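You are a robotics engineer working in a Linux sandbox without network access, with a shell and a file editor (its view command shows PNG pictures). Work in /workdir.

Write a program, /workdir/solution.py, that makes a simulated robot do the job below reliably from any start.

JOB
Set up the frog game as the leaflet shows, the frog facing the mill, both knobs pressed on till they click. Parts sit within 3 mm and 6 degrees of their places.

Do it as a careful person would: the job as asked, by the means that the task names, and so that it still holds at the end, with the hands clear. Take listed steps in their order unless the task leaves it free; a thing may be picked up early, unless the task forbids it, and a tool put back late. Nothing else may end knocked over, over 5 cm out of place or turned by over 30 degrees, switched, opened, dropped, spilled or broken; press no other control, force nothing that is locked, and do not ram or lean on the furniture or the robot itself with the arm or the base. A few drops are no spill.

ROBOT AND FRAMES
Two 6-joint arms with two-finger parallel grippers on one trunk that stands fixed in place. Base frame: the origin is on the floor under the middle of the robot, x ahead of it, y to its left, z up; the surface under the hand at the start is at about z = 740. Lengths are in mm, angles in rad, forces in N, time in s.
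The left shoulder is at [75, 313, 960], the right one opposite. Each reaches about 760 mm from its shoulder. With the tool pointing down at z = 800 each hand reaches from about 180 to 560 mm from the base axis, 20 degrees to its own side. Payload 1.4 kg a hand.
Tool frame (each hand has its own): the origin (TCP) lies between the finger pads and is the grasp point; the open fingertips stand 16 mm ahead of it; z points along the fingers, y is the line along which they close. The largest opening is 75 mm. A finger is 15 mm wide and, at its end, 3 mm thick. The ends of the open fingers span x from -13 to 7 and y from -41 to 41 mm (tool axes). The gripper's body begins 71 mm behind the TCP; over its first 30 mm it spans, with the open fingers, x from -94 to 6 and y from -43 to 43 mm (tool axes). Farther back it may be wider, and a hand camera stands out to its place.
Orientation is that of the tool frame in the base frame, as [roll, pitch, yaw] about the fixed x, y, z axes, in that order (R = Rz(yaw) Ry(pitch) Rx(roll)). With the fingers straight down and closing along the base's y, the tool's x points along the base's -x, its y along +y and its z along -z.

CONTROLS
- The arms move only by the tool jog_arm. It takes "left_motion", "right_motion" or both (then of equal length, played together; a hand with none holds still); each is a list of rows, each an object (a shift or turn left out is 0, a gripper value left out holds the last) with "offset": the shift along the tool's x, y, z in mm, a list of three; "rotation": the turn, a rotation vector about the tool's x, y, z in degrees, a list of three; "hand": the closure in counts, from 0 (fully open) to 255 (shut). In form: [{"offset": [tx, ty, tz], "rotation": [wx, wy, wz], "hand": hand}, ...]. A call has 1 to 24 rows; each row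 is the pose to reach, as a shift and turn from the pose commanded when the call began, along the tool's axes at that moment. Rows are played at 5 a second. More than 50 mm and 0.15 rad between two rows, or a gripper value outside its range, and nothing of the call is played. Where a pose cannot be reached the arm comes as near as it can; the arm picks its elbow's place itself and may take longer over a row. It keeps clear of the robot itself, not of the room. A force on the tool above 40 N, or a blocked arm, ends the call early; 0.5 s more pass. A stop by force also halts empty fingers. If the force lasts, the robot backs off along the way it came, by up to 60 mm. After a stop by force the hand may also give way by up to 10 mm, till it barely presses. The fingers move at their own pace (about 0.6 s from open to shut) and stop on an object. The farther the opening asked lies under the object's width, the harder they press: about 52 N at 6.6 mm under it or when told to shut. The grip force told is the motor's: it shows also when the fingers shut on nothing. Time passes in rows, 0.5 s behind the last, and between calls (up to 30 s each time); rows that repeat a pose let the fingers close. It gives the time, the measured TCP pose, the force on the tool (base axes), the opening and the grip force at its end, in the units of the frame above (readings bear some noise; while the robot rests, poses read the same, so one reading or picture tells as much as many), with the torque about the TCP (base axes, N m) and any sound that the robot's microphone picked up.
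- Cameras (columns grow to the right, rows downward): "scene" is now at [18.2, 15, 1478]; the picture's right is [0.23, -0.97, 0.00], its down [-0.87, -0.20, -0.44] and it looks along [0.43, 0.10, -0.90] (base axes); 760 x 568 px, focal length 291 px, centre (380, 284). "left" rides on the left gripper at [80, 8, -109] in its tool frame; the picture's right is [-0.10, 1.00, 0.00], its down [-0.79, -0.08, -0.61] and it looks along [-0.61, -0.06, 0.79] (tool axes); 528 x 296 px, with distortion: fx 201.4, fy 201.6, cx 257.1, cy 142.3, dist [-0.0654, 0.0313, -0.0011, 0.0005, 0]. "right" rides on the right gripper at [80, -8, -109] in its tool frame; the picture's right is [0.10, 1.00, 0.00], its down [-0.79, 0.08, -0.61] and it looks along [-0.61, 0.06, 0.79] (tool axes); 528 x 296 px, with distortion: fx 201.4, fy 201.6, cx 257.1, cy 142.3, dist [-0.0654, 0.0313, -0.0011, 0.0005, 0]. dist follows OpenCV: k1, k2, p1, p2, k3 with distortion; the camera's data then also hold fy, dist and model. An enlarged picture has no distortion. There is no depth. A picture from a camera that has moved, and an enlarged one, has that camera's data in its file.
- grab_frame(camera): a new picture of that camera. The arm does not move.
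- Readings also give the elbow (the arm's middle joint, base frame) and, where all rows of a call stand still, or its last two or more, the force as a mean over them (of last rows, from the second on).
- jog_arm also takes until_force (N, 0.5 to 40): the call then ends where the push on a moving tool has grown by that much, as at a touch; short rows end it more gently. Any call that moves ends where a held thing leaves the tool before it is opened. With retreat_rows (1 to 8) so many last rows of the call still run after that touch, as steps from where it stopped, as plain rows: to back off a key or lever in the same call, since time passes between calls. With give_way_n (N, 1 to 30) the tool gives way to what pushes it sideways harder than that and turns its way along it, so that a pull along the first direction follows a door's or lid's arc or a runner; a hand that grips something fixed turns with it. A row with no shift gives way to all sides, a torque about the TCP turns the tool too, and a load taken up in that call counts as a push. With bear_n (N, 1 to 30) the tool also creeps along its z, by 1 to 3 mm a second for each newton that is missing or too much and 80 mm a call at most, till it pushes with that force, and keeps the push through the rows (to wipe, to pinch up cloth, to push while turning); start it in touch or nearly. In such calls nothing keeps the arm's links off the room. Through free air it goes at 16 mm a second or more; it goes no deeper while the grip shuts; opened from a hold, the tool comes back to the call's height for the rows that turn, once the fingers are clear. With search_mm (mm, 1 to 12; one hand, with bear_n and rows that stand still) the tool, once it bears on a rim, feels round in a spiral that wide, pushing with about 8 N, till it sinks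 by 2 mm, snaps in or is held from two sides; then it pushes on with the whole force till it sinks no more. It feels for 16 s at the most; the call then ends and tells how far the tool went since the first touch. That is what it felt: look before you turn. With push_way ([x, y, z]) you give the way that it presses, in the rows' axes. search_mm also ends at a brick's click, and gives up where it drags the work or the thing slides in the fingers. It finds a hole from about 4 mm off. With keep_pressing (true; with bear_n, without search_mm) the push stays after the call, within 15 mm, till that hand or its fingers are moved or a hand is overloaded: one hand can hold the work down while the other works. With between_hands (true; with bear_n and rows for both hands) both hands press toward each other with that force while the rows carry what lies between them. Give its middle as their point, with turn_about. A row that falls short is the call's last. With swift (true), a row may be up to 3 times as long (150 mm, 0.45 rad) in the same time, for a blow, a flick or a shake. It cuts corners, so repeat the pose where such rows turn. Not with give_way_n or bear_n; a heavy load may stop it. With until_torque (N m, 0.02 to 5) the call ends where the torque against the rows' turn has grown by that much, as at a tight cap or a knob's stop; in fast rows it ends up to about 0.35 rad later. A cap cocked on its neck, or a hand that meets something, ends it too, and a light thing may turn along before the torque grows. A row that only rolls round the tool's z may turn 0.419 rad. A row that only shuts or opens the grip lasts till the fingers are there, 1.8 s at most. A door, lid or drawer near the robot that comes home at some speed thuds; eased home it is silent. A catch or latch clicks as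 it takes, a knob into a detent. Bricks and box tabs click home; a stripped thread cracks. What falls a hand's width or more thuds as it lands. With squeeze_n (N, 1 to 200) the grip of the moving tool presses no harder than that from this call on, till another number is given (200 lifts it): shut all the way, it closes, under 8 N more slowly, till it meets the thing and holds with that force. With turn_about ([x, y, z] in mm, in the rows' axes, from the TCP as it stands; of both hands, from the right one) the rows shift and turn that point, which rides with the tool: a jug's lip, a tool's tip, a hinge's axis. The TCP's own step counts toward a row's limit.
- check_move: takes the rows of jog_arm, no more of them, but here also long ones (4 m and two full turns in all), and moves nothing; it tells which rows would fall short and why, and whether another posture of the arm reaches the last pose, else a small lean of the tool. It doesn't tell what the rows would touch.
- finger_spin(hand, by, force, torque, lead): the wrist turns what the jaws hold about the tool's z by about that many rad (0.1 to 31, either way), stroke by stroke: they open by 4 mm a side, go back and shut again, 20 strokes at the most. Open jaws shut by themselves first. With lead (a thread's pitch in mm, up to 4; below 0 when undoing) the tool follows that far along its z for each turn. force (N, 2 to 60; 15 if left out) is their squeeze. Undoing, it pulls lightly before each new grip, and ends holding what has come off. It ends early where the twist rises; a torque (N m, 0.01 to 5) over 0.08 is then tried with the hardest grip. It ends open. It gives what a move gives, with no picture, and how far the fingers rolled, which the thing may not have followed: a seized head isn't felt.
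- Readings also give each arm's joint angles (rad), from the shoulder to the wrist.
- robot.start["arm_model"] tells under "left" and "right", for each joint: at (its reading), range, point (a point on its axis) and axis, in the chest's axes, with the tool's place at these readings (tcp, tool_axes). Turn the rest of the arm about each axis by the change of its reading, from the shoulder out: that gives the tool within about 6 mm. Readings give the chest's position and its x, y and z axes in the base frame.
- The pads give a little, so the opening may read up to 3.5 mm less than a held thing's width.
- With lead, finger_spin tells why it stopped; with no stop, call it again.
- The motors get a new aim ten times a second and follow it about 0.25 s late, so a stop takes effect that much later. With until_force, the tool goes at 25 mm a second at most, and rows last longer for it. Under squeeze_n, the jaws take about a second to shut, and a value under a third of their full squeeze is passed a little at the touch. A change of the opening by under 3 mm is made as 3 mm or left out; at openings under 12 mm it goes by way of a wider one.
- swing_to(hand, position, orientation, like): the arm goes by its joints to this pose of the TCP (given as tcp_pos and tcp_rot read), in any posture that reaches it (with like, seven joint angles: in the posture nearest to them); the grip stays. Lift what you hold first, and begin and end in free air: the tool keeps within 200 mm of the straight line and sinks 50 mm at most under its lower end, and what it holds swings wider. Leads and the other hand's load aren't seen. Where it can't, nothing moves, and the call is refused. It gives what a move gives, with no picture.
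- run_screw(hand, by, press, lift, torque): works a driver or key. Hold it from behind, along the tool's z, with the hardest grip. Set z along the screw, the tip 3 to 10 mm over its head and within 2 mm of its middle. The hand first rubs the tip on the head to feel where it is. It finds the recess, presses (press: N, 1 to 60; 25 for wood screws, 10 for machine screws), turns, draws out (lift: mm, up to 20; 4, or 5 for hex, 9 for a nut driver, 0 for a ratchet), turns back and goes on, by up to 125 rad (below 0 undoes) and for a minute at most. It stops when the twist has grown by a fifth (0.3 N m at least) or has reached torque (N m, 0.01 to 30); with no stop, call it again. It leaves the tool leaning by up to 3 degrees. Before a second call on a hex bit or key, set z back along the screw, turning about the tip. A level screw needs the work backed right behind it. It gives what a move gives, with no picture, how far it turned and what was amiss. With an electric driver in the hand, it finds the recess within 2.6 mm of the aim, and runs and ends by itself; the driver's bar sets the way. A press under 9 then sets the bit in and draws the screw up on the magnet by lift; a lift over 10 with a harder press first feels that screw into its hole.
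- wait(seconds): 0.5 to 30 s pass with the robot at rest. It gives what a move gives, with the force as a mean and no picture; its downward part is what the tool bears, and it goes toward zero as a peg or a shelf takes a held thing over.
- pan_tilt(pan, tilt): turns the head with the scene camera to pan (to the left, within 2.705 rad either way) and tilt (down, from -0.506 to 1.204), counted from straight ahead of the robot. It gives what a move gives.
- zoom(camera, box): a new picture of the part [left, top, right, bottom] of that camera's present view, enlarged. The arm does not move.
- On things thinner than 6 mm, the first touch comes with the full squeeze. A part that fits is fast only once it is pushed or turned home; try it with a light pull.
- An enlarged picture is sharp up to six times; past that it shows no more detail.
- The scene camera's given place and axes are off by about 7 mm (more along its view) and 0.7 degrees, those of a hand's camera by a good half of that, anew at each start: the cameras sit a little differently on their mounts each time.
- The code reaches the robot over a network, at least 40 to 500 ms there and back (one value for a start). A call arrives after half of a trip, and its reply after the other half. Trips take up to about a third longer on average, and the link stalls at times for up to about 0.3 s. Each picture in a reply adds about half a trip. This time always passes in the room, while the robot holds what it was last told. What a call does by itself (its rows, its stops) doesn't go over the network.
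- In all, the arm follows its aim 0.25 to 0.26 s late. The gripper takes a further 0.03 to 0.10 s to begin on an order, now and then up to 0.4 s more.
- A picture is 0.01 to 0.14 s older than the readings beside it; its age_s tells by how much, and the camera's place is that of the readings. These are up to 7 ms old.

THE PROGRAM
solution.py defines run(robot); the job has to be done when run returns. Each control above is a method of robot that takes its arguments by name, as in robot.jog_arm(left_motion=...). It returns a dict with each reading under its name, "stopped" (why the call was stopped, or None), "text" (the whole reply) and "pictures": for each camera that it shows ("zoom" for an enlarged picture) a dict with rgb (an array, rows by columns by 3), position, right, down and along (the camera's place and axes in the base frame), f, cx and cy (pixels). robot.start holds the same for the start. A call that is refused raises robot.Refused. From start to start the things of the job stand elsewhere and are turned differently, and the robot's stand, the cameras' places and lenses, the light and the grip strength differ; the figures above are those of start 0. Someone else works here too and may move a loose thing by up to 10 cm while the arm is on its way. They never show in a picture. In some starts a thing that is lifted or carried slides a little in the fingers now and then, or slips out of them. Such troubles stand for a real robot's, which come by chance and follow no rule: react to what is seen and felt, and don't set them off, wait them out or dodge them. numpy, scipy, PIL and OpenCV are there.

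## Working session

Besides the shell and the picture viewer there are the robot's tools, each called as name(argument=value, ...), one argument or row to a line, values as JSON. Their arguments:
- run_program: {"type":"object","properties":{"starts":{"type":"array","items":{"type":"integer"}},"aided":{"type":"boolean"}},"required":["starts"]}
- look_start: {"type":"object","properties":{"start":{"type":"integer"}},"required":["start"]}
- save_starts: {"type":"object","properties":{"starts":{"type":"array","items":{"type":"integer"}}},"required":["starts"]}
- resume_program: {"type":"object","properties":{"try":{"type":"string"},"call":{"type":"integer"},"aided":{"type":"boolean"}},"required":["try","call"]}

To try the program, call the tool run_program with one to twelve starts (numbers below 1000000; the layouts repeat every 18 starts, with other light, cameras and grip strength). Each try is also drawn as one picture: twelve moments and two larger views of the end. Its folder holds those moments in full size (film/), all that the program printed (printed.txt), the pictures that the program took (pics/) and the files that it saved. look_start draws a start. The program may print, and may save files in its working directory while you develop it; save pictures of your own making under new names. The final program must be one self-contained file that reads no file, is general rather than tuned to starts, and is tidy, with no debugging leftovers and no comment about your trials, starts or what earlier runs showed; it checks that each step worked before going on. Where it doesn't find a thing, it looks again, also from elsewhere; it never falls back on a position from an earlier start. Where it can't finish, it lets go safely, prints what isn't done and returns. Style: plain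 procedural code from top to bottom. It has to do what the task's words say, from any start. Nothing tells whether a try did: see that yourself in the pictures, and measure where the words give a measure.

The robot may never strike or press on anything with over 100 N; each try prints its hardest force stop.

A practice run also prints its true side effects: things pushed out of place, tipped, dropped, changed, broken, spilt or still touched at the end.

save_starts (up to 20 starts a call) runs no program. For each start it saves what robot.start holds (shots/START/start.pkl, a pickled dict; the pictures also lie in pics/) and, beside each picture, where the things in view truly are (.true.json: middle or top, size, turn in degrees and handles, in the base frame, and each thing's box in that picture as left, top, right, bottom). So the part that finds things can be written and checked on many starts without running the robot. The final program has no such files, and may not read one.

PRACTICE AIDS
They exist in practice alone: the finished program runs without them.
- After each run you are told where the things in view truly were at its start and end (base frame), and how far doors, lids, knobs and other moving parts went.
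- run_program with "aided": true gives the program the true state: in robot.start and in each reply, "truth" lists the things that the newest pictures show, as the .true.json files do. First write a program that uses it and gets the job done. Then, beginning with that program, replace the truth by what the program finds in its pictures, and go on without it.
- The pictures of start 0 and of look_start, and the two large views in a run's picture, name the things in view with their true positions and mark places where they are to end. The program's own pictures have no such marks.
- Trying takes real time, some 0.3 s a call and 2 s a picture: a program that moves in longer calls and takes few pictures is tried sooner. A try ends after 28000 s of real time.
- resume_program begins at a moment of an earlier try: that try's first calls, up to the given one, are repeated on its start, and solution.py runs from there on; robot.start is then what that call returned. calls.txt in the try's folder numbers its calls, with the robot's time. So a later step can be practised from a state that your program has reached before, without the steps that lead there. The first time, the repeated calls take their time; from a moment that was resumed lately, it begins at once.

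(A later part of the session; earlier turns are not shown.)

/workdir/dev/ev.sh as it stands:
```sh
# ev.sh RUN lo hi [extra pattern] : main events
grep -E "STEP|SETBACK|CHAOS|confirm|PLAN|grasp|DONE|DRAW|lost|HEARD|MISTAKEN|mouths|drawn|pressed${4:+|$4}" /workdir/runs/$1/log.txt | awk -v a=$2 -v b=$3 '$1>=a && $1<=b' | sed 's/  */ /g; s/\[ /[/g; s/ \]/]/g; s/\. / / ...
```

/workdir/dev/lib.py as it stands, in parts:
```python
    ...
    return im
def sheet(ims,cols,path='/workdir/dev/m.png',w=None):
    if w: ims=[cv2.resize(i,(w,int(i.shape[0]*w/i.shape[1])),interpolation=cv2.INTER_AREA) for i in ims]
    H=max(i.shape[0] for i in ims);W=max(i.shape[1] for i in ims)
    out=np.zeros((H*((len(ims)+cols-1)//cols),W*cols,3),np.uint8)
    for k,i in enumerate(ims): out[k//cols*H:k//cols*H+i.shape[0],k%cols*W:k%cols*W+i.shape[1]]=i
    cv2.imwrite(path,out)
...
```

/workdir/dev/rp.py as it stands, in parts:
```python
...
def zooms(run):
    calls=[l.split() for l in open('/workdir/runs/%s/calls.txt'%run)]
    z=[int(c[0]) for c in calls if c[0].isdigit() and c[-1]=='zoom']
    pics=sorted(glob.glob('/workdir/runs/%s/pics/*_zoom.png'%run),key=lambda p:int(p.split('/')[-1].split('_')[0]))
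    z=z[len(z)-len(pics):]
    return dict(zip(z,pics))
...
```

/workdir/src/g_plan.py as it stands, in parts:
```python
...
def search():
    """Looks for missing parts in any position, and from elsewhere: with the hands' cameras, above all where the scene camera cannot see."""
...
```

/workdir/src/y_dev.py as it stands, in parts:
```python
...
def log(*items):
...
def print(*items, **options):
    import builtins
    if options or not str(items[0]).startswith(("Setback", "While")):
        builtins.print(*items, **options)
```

View /workdir/runs/020_start11/film.png

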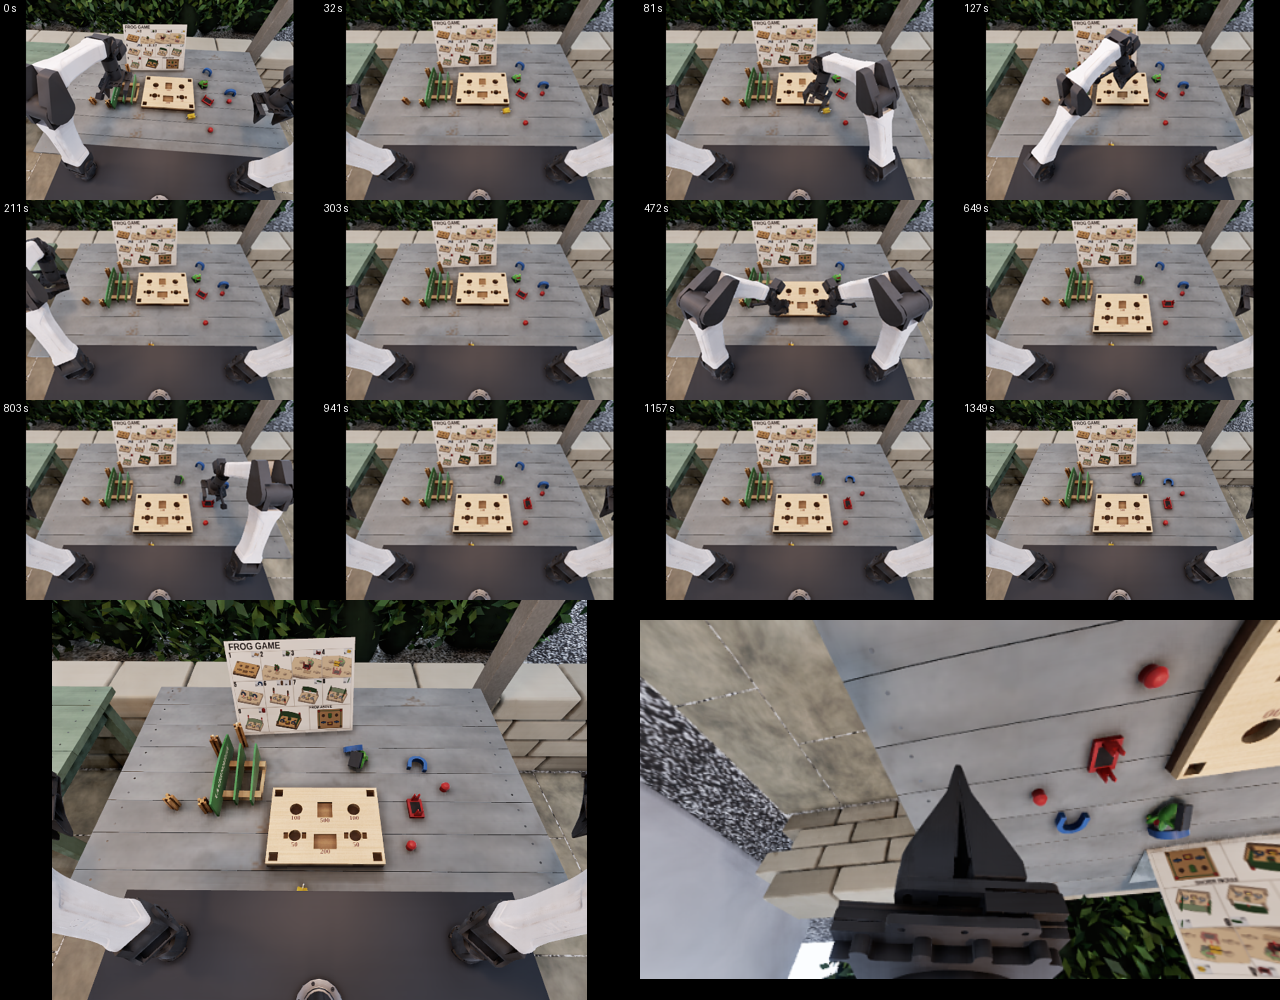

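```bash
cd /workdir; sh dev/ev.sh 020_start6 85 420 | grep -v -E "confirm.*(upright|lying|leaning).* \((0\.[0-4][0-9] ?)+\)" | sed 's/ (0\.[0-9. ]*)//' | cut -c1-120 | head -64
```

```text
117 STEP tall post 1
125 PLAN tall post left 5.88 True 24 [-4.3 0 91.] [7.7 0 -6.4] (46 46)
134 grasp 23.00 24
138 CHAOS drop tall post 5 [495.3 341.7 906.1]
139 HEARD thud
141 SETBACK CHAOS: the held thing left the tool 
147 confirm scene upright tall post 74.39 [504.6 395.8 740.] -146.49 [10.5 -4 42.5]
151 confirm scene lying tall post 174.53 [472.9 400.4 754.3] 98.55 [-25.2 54.9 0.1]
151 STEP tall post 2
156 MISTAKEN tall post 0.55 0.83
156 SETBACK a post was taken for one of the other length 
160 confirm scene upright tall post 248.30 [503.7 395.3 740.1] -139.67 [9.4 -4.4 42.6]
165 confirm scene lying tall post 357.53 [540 375.1 751.9] -101.15 [-2.3 0.9 0.]
166 confirm scene lying short post 106.97 [536.1 420.2 740.1] -148.48 [-2.2 1.3 0.1]
166 STEP tall post 3
173 PLAN tall post left 12.00 False 24 [7.4 0 62.3] [-7.9 0 -6.2] (46 46)
181 grasp 23.00 24
185 CHAOS drop tall post 7 [500 395.3 834.1]
188 SETBACK CHAOS: the held thing left the tool 
195 confirm scene lying tall post 168.52 [489.4 385.6 751.4] 29.37 [-2.7 -0.3 0.1]
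195 STEP tall post 4
203 PLAN tall post left 15.76 False 24 [-5.5 0 99.7] [6.4 -0 -7.7] (46 46)
210 grasp 18.70 24
213 SETBACK the tall post does not sit in the hand as it should 
218 SETBACK in recovery  row 3 (left hand): the held thing left the tool
224 lost short post 0.15 1.00
225 lost tall post 0.11 0.92
226 lost short post 0.66 1.00
227 lost back panel 0.00 0.98
238 confirm scene lying back panel 1868.77 [507.2 478.6 743.2] -120.15 [11.4 17 -23.6]
239 confirm scene lying tall post 265.62 [484.3 435.3 751.1] 59.44 [-2.3 0.4 0.1]
240 confirm scene lying short post 183.57 [562.3 405 752.] -119.15 [-2.6 0.4 0.]
243 STEP search 1
259 confirm scene leaning tall post 73.09 [413.6 531.9 764.] -135.00 (0.00 0.00 0.00 0.00 0.00 0.00 0.00 0.00 0.00 0.00 
260 confirm scene leaning short post 15.26 [424.6 -393.6 756.2] 14.19 [-136 -796.9 17.3]
289 confirm left lying tall post 564.11 [426.8 542.2 754.5] 7.30 [-11.6 57.3 -0.]
290 confirm left lying tall post 66.45 [470.3 624.2 754.9] -57.90 [-18.3 42.7 -0.1]
292 confirm left leaning tall post 589.70 [423.5 543.5 752.8] -42.14 [-10.1 55.9 4.]
297 lost tall post 0.41 1.00
299 STEP search 2
341 confirm scene leaning tall post 50.93 [437.1 541.8 758.1] -72.78 [-54.8 51.1 21.2]
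366 STEP search 3
```

```bash
cd /workdir; f() { sh dev/ev.sh $1 $2 $3 "$4" | grep -v -E "confirm.*(upright|lying|leaning).* \((0\.[0-4][0-9] ?)+\)" | cut -c1-135; }; k=$(grep -n "CHAOS drop knob" runs/020_start4/log.txt | sed -n 2p | cut -d: -f2 | cut -d' ' -f1); f 020_start4 $k 9999 "fit (come_to|look_cl)" | head -30; echo; k=$(grep "CHAOS drop knob" runs/020_start10/log.txt | sed -n 1p | cut -d' ' -f1); f 020_start10 $k 9999 "fit (come_to|look_cl|meas)" | head -32
```

```text
812 CHAOS drop knob 3 [534 -372.8 837.9]
815 SETBACK CHAOS: the held thing left the tool 
822 confirm scene upright knob 53.63 [551.6 -403.7 740.] 179.86 (0.62) [3 3.4 1.5]
822 STEP knob 2
823 fit look_closer knob 0.61 0 ((s 0.61 88)) [-0.4 -0 -0 -0 0.1 -0.6] [2.6 3.4 1.5]
823 PLAN knob right 2.96 True 27 [-7.5 0 26.3] [5.3 0 -8.5] (49 49)
826 fit come_to knob 0.27 0 ((r 0.27 88)) [0 0 0 0 0 0.] [2.7 3.4 1.5]
826 SETBACK the knob is no longer where it was seen 
830 confirm scene upright knob 53.63 [551.4 -403.8 740.] -179.70 (0.63) [2.9 3.3 1.5]
830 STEP knob 3
831 fit look_closer knob 0.59 0 ((s 0.59 88)) [0 0 0 0.1 0 0.3] [2.9 3.3 1.5]
831 PLAN knob right 3.80 True 27 [1.1 0 29.1] [-2.8 0 -9.6] (49 49)
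833 fit come_to knob 0.31 0 ((r 0.31 62)) [1.4 -0.9 0.5 0 -0.1 -1.7] [4.2 2.4 2.]
833 SETBACK the knob is no longer where it was seen 
837 confirm scene upright knob 52.66 [551.4 -403.7 740.] -176.37 (0.67) [2.8 3.4 1.5]
837 STEP knob 4
838 fit look_closer knob 0.59 0 ((s 0.59 88)) [0.1 -0 0 0 -0.1 0.6] [2.9 3.4 1.5]
838 PLAN knob right 4.03 True 27 [3.5 -0 28.6] [-1.4 0 -9.9] (49 49)
840 fit come_to knob 0.41 1 ((r 0.45 89)) [2.3 -2.4 -0.1 3.7 -0.1 -2.8] [5.2 0.1 1.4]
840 SETBACK the knob is no longer where it was seen 
844 confirm scene upright knob 53.76 [551.4 -403.8 740.] -178.12 (0.63) [2.8 3.3 1.5]
844 STEP knob 5
845 fit look_closer knob 0.57 1 ((s 0.61 88)) [-0 0 0 0 0.1 0.8] [2.8 3.4 1.5]
845 PLAN knob right 4.50 True 27 [-7.5 0 26.3] [5.3 0 -8.5] (49 49)
847 fit come_to knob 0.25 0 ((r 0.25 88)) [0 0 0 0 0 0.] [2.9 3.3 1.5]
847 SETBACK the knob is no longer where it was seen 
851 confirm scene upright knob 52.58 [551.5 -403.7 740.] -179.13 (0.62) [2.9 3.4 1.5]
851 STEP knob 6
852 fit look_closer knob 0.56 0 ((s 0.56 89)) [0 0 0 0.1 -0 -0.2] [3 3.4 1.5]
852 PLAN knob right 5.30 True 27 [1.1 0 29.1] [-2.8 0 -9.6] (49 49)

799 CHAOS drop knob 6 [476.7 -269.8 897.5]
800 HEARD thud
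802 SETBACK CHAOS: the held thing left the tool 
808 confirm scene upright knob 66.55 [567.4 -335.9 740.] -179.04 (0.63) [2.9 -2.9 1.5]
808 STEP knob 2
809 fit look_closer knob 0.65 0 ((s 0.65 89)) [-0.1 -0 0 -0.3 -0.1 0.2] [2.8 -2.8 1.5]
809 PLAN knob right 7.30 True 27 [-4 0 25.9] [6.2 0 -7.9] (49 49)
812 fit come_to knob 0.00 0 ((r 0.00 0)) [0 0 0 0 0 0.] [2.8 -2.8 1.5]
812 SETBACK the knob is no longer where it was seen 
816 confirm scene upright knob 66.20 [567.4 -335.9 740.] 173.44 (0.65) [2.9 -2.9 1.5]
816 STEP knob 3
817 fit look_closer knob 0.66 0 ((s 0.66 87)) [-0.1 0 0 -0.3 -0 0.3] [2.8 -2.8 1.5]
817 PLAN knob right 9.44 True 27 [8.3 -0 25.4] [-6.2 0 -7.9] (49 49)
819 fit come_to knob 0.57 0 ((r 0.57 14)) [-4.7 0.6 -1.4 -0.1 0 -0.4] [-1.9 -2.2 0.1]
822 fit come_to knob 0.00 0 ((r 0.00 14)) [0 0 0 0 0 0.] [-1.9 -2.2 0.1]
825 grasp 22.90 27
828 fit measure_hold knob 0.50 2 ((r 0.56 54) (s 0.60 35)) [22 9.8 7 11.1 -32.2 0.8] [4.1 -0.2 6.1]
828 SETBACK the knob sits askew in the hand 
835 SETBACK in recovery  row 1 (right hand): the held thing left the tool
841 confirm scene upright knob 97.95 [371.6 -503.7 740.] 171.75 (0.55) [1.2 -4.7 1.5]
841 STEP knob 4
842 fit look_closer knob 0.52 0 ((s 0.52 89)) [-0.2 -0.1 0 -0.2 0.1 3.4] [1 -4.8 1.5]
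842 PLAN knob right 9.09 True 27 [-8.3 0 25.4] [6.2 0 -7.9] (49 49)
845 fit come_to knob 0.38 0 ((r 0.38 88)) [1.7 -4.8 0.7 0.1 -0.4 -1.6] [2.5 -9.6 2.2]
845 SETBACK the knob is no longer where it was seen 
849 confirm scene upright knob 98.33 [371.5 -503.4 740.1] 162.31 (0.57) [1.1 -4.4 1.6]
849 STEP knob 5
850 fit look_closer knob 0.55 0 ((s 0.55 88)) [0.1 -0.3 0 -0.2 -0.1 -3.4] [1.2 -4.6 1.6]
850 PLAN knob right 1.60 False 27 [-3.5 0 28.6] [1.4 0 -9.9] (49 49)
852 fit come_to knob 0.43 1 ((r 0.47 71)) [0.1 0.1 5.5 1.1 -5.3 1.6] [-0.1 -4.8 7.]
852 SETBACK the knob is no longer where it was seen 
856 confirm scene upright knob 98.28 [371.6 -503.7 740.] 165.69 (0.54) [1.2 -4.7 1.5]
```

```bash
cd /workdir; cat dev/rp.py | head -50; sed -n 1,40p dev/f3.py | cut -c1-200; sed -n '/^def solid/,/^def depth_in/p' src/a_geo.py | head -12; sed -n '/^def depth_in/,$p' src/a_geo.py
```

```text
# offline replay of recorded fits:  exec this, then  for r in records(run): redo(r)
exec(open('/workdir/dev/lib.py').read())
import functools
@functools.lru_cache(None)
def zooms(run):
    calls=[l.split() for l in open('/workdir/runs/%s/calls.txt'%run)]
    z=[int(c[0]) for c in calls if c[0].isdigit() and c[-1]=='zoom']
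    pics=sorted(glob.glob('/workdir/runs/%s/pics/*_zoom.png'%run),key=lambda p:int(p.split('/')[-1].split('_')[0]))
    z=z[len(z)-len(pics):]
    return dict(zip(z,pics))
def records(run,who=None,name=None,lo=0,hi=1e9):
    f=open('/workdir/runs/%s/records.pkl'%run,'rb')
    while True:
        try: r=pickle.load(f)
        except EOFError: return
        r['run']=run; r['name']=r['state']['parts'][r['part']]['name']; r['call']=r['state']['calls']
        if (who is None or r['who'] in who) and (name is None or r['name'] in name) and lo<=r['call']<=hi: yield r
def load_view(run,v):
    w=view_of(load_pic(zooms(run)[v['call']]),WORLD['gains'][v['camera']])
    return dict(v,rgb=w['rgb'],maps={})
def setup(r):
    WORLD.clear(); load_state(r['state'])
    return PARTS[r['part']],[load_view(r['run'],v) for v in r['views']]
def err(r,frame):
    if isinstance(r['truth'],str): return np.full(3,np.nan)
    m=KINDS[r['name']]['hull']['middle']
    return r['truth']+apply(frame,m)-apply(r['best'][0],m)
def redo(r):
    part,views=setup(r)
    frame,share=fit_part(part,r['frame'],views,r['spreads'],r['pivot'])
    return frame,share,part,views
# offline re-run of the first find_parts with recorded zooms
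exec(open('/workdir/dev/rp.py').read())
for run in sys.argv[1:]:
    rs=list(records(run,['confirm'],None,0,40))
    st=sorted(glob.glob('/workdir/runs/%s/state_*.pkl'%run),key=lambda p:int(p.split('_')[-1][:-4]))[0]
    WORLD.clear(); load_state(pickle.load(open(st,'rb')))
    old=[(p['name'],p['pose']) for p in PARTS if p['pose'] is not None]
    first=rs[0]['call']; WORLD.pop('rack',None)
    def zv(c):
        v=dict(view_of(load_pic(zooms(run)[c]),WORLD['gains']['scene']),camera='scene'); v['pose']=WORLD['scene error']@v['pose']; return v
    wide=zv(first-1); zs=[zv(c) for c in sorted({r['call'] for r in rs if r['views'][0]['camera']=='scene'})]
    def scene_view(points,margin=20):
        ok=[v for v in zs if in_picture(v,points).all()]
        return min(ok,key=lambda v:np.linalg.norm(project(v,points.mean(0))[0]-v['centre'])) if ok else wide
    for p in PARTS: p['pose']=None
    out=[]
    def log(*a):
        if a[0]=='confirm' and 'post' in a[3]: out.append('%s %s %s %s'%(a[2][0],a[3][0],a[5][:2].round(),' '.join('%s%.2f'%(n[0],s) for n,s in a[7])))
    t=time.time(); find_parts(wide)
    print(run,'%.0fs'%(time.time()-t),'missing',[p['name'] for p in missing_parts()])
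    if len(sys.argv)<4: print('   '+'\n   '.join(out))
    s=int(run.split('start')[1])%18
    t=json.load(open(glob.glob('/workdir/shots/%d/pics/*scene*.true.json'%s)[0])); t=t if isinstance(t,list) else t.get('things',t)
    DEV['truth']=t
    bad=[(p['name'],p['pose'][:2,3].round(),truth_of(p,p['pose']).round()) for p in known_parts() if not isinstance(truth_of(p,p['pose']),str) and np.linalg.norm(truth_of(p,p['pose']))>15]
    if bad or missing_parts(): print('   BAD',bad); print('   '+'\n   '.join(out))
def solid(pieces, spacing=2.0, colour="dark", smooth=False):
    """Planes for hiding and touching, edge samples for fitting, and skin samples for colour and clearance."""
    hulls = [ConvexHull(piece) for piece in pieces]
    planes = [face_planes(hull) for hull in hulls]
    corners = np.vstack([hull.points[hull.vertices] for hull in hulls])
    shape = {"planes": np.vstack(planes), "starts": np.cumsum([0] + [len(p) for p in planes[:-1]]),
             "pieces": [hull.points[hull.vertices] for hull in hulls], "corners": corners,
             "middle": (corners.min(0) + corners.max(0)) / 2, "colour": colour, "smooth": smooth}
    shape["half"] = np.ptp(corners, axis=0) / 2
    shape["radius"] = np.linalg.norm(corners - shape["middle"], axis=1).max()
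    edges, skin = [], []
    dice = np.random.default_rng(0)
def depth_in(shape, points):
    """How far each point lies inside the solid; below zero, about how far outside."""
    planes = shape["planes"]
    outside = np.maximum.reduceat(points @ planes[:, :3].T + planes[:, 3], shape["starts"], axis=1)
    return -outside.min(axis=1)


def solid(pieces, spacing=2.0, colour="dark", smooth=False):
    """Planes for hiding and touching, edge samples for fitting, and skin samples for colour and clearance."""
    hulls = [ConvexHull(piece) for piece in pieces]
    planes = [face_planes(hull) for hull in hulls]
    corners = np.vstack([hull.points[hull.vertices] for hull in hulls])
    shape = {"planes": np.vstack(planes), "starts": np.cumsum([0] + [len(p) for p in planes[:-1]]),
             "pieces": [hull.points[hull.vertices] for hull in hulls], "corners": corners,
             "middle": (corners.min(0) + corners.max(0)) / 2, "colour": colour, "smooth": smooth}
    shape["half"] = np.ptp(corners, axis=0) / 2
    shape["radius"] = np.linalg.norm(corners - shape["middle"], axis=1).max()
    edges, skin = [], []
    dice = np.random.default_rng(0)
    for hull in hulls:
        for i, (triangle, neighbours) in enumerate(zip(hull.simplices, hull.neighbors)):
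            normal, ends = hull.equations[i, :3], hull.points[triangle]
            area = np.linalg.norm(np.cross(ends[1] - ends[0], ends[2] - ends[0])) / 2
            for weights in dice.dirichlet([1, 1, 1], int(area / (2.5 * spacing) ** 2 + dice.random())):
                skin.append(np.r_[weights @ ends, normal])
            for k, j in enumerate(neighbours):
                other = hull.equations[j, :3]
                if j > i and normal @ other < 0.9995:
                    a, b = np.delete(ends, k, axis=0)
                    count = max(1, int(round(np.linalg.norm(b - a) / spacing)))
                    edges += [np.r_[a + (b - a) * (n + 0.5) / count, unit(b - a), normal, other] for n in range(count)]
    edges, skin = np.array(edges), np.array(skin)
    point, one, two = edges[:, :3], edges[:, 6:9], edges[:, 9:]
    facing = np.sum(one * two, axis=1, keepdims=True)
    seam = np.zeros(len(edges), bool)
    for a, b in ((one, two), (two, one)):
        seam |= depth_in(shape, point + 0.2 * a + 0.1 * unit(facing * a - b)) > 0
    shape["edges"] = edges[~seam]
    shape["skin"] = skin[depth_in(shape, skin[:, :3] + 0.2 * skin[:, 3:]) < 0]
    return shape


def hidden(points, eye, bodies, shrink=0.12):
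    """Which points the bodies, a list of (shape, pose), hide from the eye."""
    result = np.zeros(len(points), bool)
    rays = points - eye
    lengths = np.sum(rays * rays, axis=1)
    for shape, frame in bodies:
        middle = apply(frame, shape["middle"]) - eye
        nearest = np.clip(rays @ middle / lengths, 0, 1)[:, None] * rays
        near = np.flatnonzero(~result & (np.linalg.norm(nearest - middle, axis=1) < shape["radius"] + 3))
        if len(near):
            planes = shape["planes"]
            room = -(planes[:, :3] @ apply(inverse(frame), eye) + planes[:, 3] + shrink)
            rate = rays[near] @ frame[:3, :3] @ planes[:, :3].T
            rate[np.abs(rate) < 1e-9] = 1e-9
            crossing = room / rate
            enter = np.maximum.reduceat(np.where(rate < 0, crossing, 0), shape["starts"], axis=1)
            leave = np.minimum.reduceat(np.where(rate > 0, crossing, 1), shape["starts"], axis=1)
            result[near] = (np.maximum(enter, 0) < np.minimum(leave, 1)).any(axis=1)
    return result
```

```bash
cd /workdir; cat > dev/pd.py <<'E'
# pd.py RUNNO name : scene zoom after each drop of that name
exec(open('/workdir/dev/rp.py').read())
import re
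ims=[]
for d in sorted(glob.glob('/workdir/runs/%s_*'%sys.argv[1]),key=lambda p:int(p.split('start')[1])):
    run=d.split('/')[-1]; L=[l.split() for l in open(d+'/log.txt') if l.split() and l.split()[0].isdigit()]
    for i,w in enumerate(L):
        if w[1:3]==['CHAOS','drop'] and sys.argv[2] in ' '.join(w):
            c=next((x for x in L[i:] if x[1:3]==['confirm','scene']),None)
            if c:
                im=cv2.resize(cv2.imread(zooms(run)[int(c[0])]),(320,239),interpolation=cv2.INTER_AREA)
                cv2.putText(im,'%s %s %s r%s'%(run[9:],c[0],w[3],[x for x in w[3:] if x.isdigit()][0]),(3,14),0,0.5,(0,255,255),1); ims.append(im)
while len(ims)%4: ims.append(ims[0]*0)
cv2.imwrite('/workdir/dev/m.png',np.vstack([np.hstack(ims[i:i+4]) for i in range(0,len(ims),4)]))
E
python dev/pd.py 020 panel
```

```text
(no output)
```

View /workdir/dev/m.png

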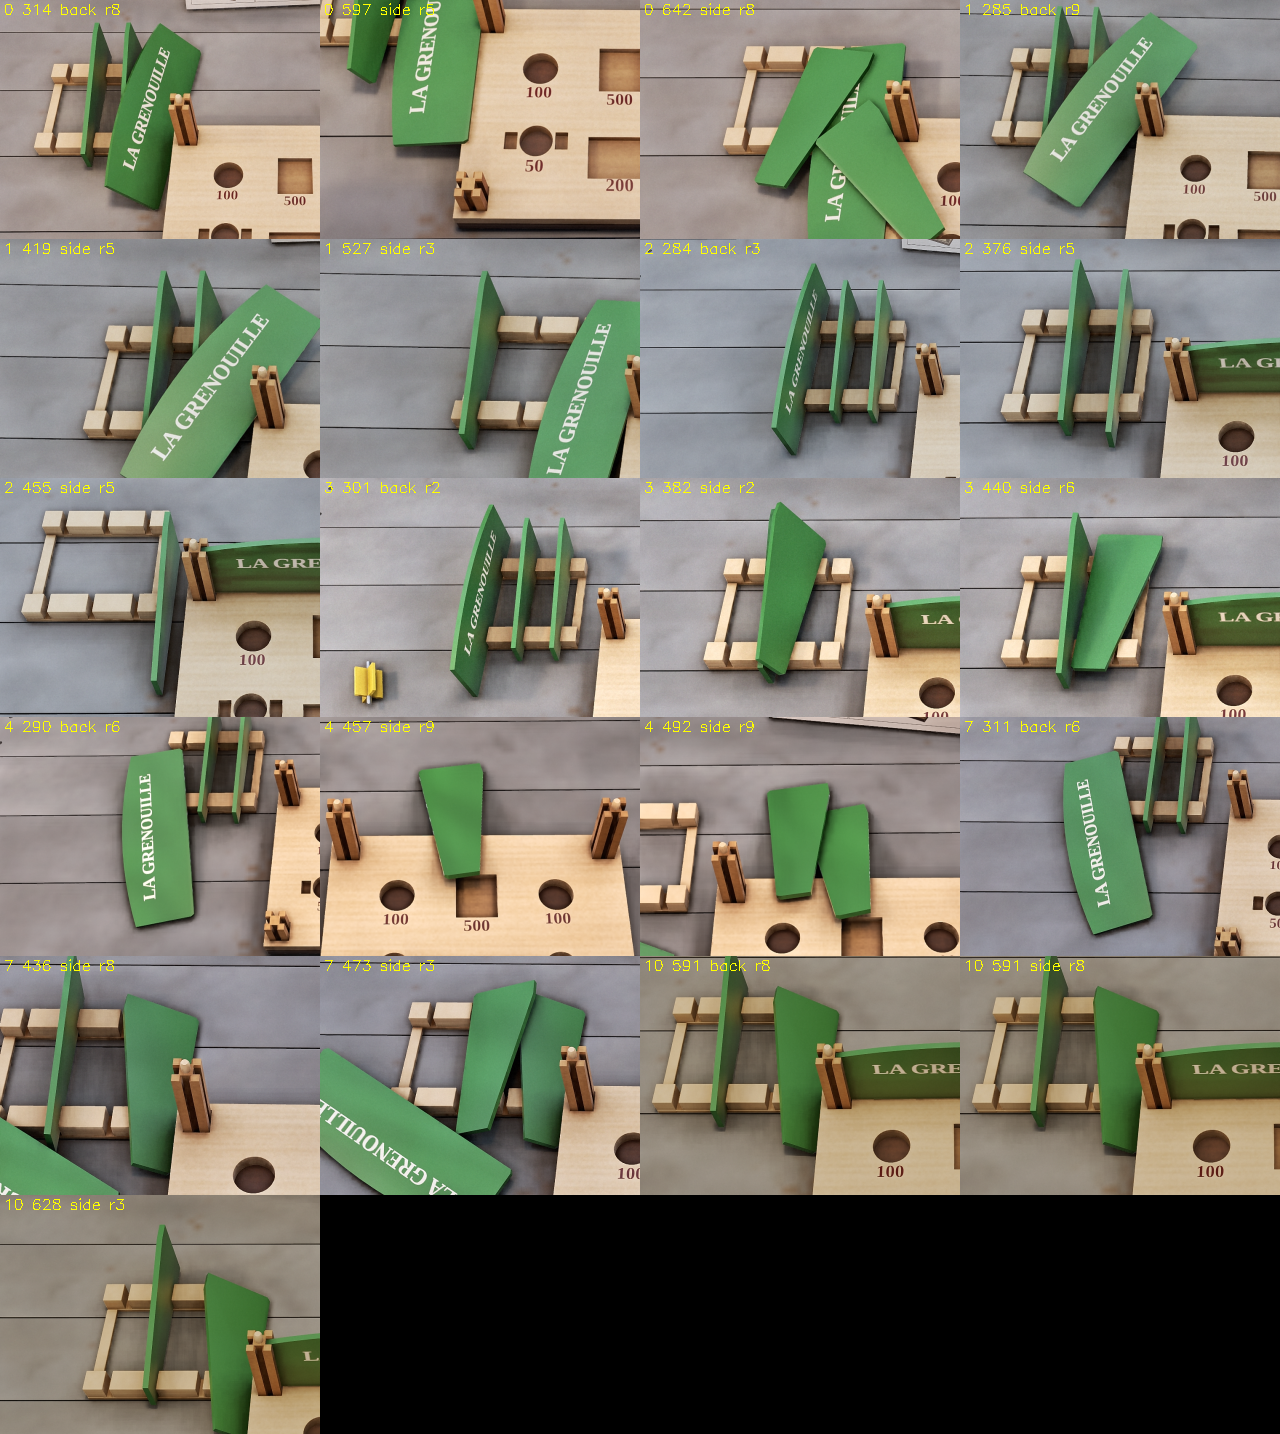

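```bash
cd /workdir; grep -h " writing" runs/01[89]_*/log.txt runs/020_*/log.txt | awk '{print ($3>0.03), $4}' | sort | uniq -c; cat runs/01[89]_*/log.txt runs/020_*/log.txt | awk '$1<32 && $2=="confirm" && $4=="upright"' | python -c "
import sys,re,collections,numpy as np
D=collections.defaultdict(list)
for l in sys.stdin:
    n=re.search(r'upright ([a-z ]+?) \d',l)[1]; D[n].append(max(map(float,re.findall(r'\([a-z ]+ (\d\.\d+)\)',l))))
for n,v in D.items(): print(n,len(v),np.percentile(v,[0,5,15,50]).round(2))"; cat dev/lib.py | head -20
```

```text
      1 0 1.00
     38 1 -1.00
     32 1 1.00
back panel 36 [0.88 0.88 0.9  0.91]
side panel 72 [0.83 0.86 0.87 0.88]
frog 36 [0.76 0.77 0.78 0.8 ]
mill 36 [0.83 0.83 0.85 0.88]
knob 72 [0.84 0.87 0.88 0.91]
bridge 72 [0.73 0.75 0.78 0.82]
wheel 36 [0.6  0.62 0.64 0.68]
tall post 75 [0.16 0.34 0.68 0.81]
short post 81 [0.09 0.24 0.45 0.93]
import glob,sys,pickle,json,time
import numpy as np
np.set_printoptions(precision=2,suppress=True,linewidth=200)
for _f in sorted(glob.glob('/workdir/src/[a-y]_*.py')): exec(compile(open(_f).read(),_f,'exec'))
def pic_of(r): return list(r['pictures'].values())[0]
def load_pic(path):
    j=json.load(open(path[:-4]+'.json')); j={k:(np.array(v) if isinstance(v,list) else v) for k,v in j.items()}
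    j['rgb']=cv2.imread(path)[...,::-1]; return j
def undist(p):
    if 'dist' not in p: return p
    K=np.array([[p['f'],0,p['cx']-.5],[0,p['fy'],p['cy']-.5],[0,0,1]]); K2=K.copy(); K2[1,1]=p['f']
    q=dict(p); q['rgb']=cv2.undistort(np.ascontiguousarray(p['rgb']),K,np.array(p['dist']),None,K2); return q
def draw(view,bodies,others=[],scale=2,crop=None,raw=None):
    im=(np.clip(view['rgb'],0,1)**0.8*255).astype(np.uint8)[...,::-1]
    im=cv2.resize(im,None,fx=scale,fy=scale,interpolation=cv2.INTER_CUBIC); allp=[]
    for k in range(len(bodies)):
        P,n,o=seen_edges(view,bodies,k,others,1500)
        if not len(P): continue
        U=(project(view,P)[0]+.5)*scale-.5; allp.append(U)
        for u,oo in zip(U,o): cv2.circle(im,(int(u[0]*16),int(u[1]*16)),12,(255,255,0) if oo else (255,0,255),-1,cv2.LINE_AA,4)
```

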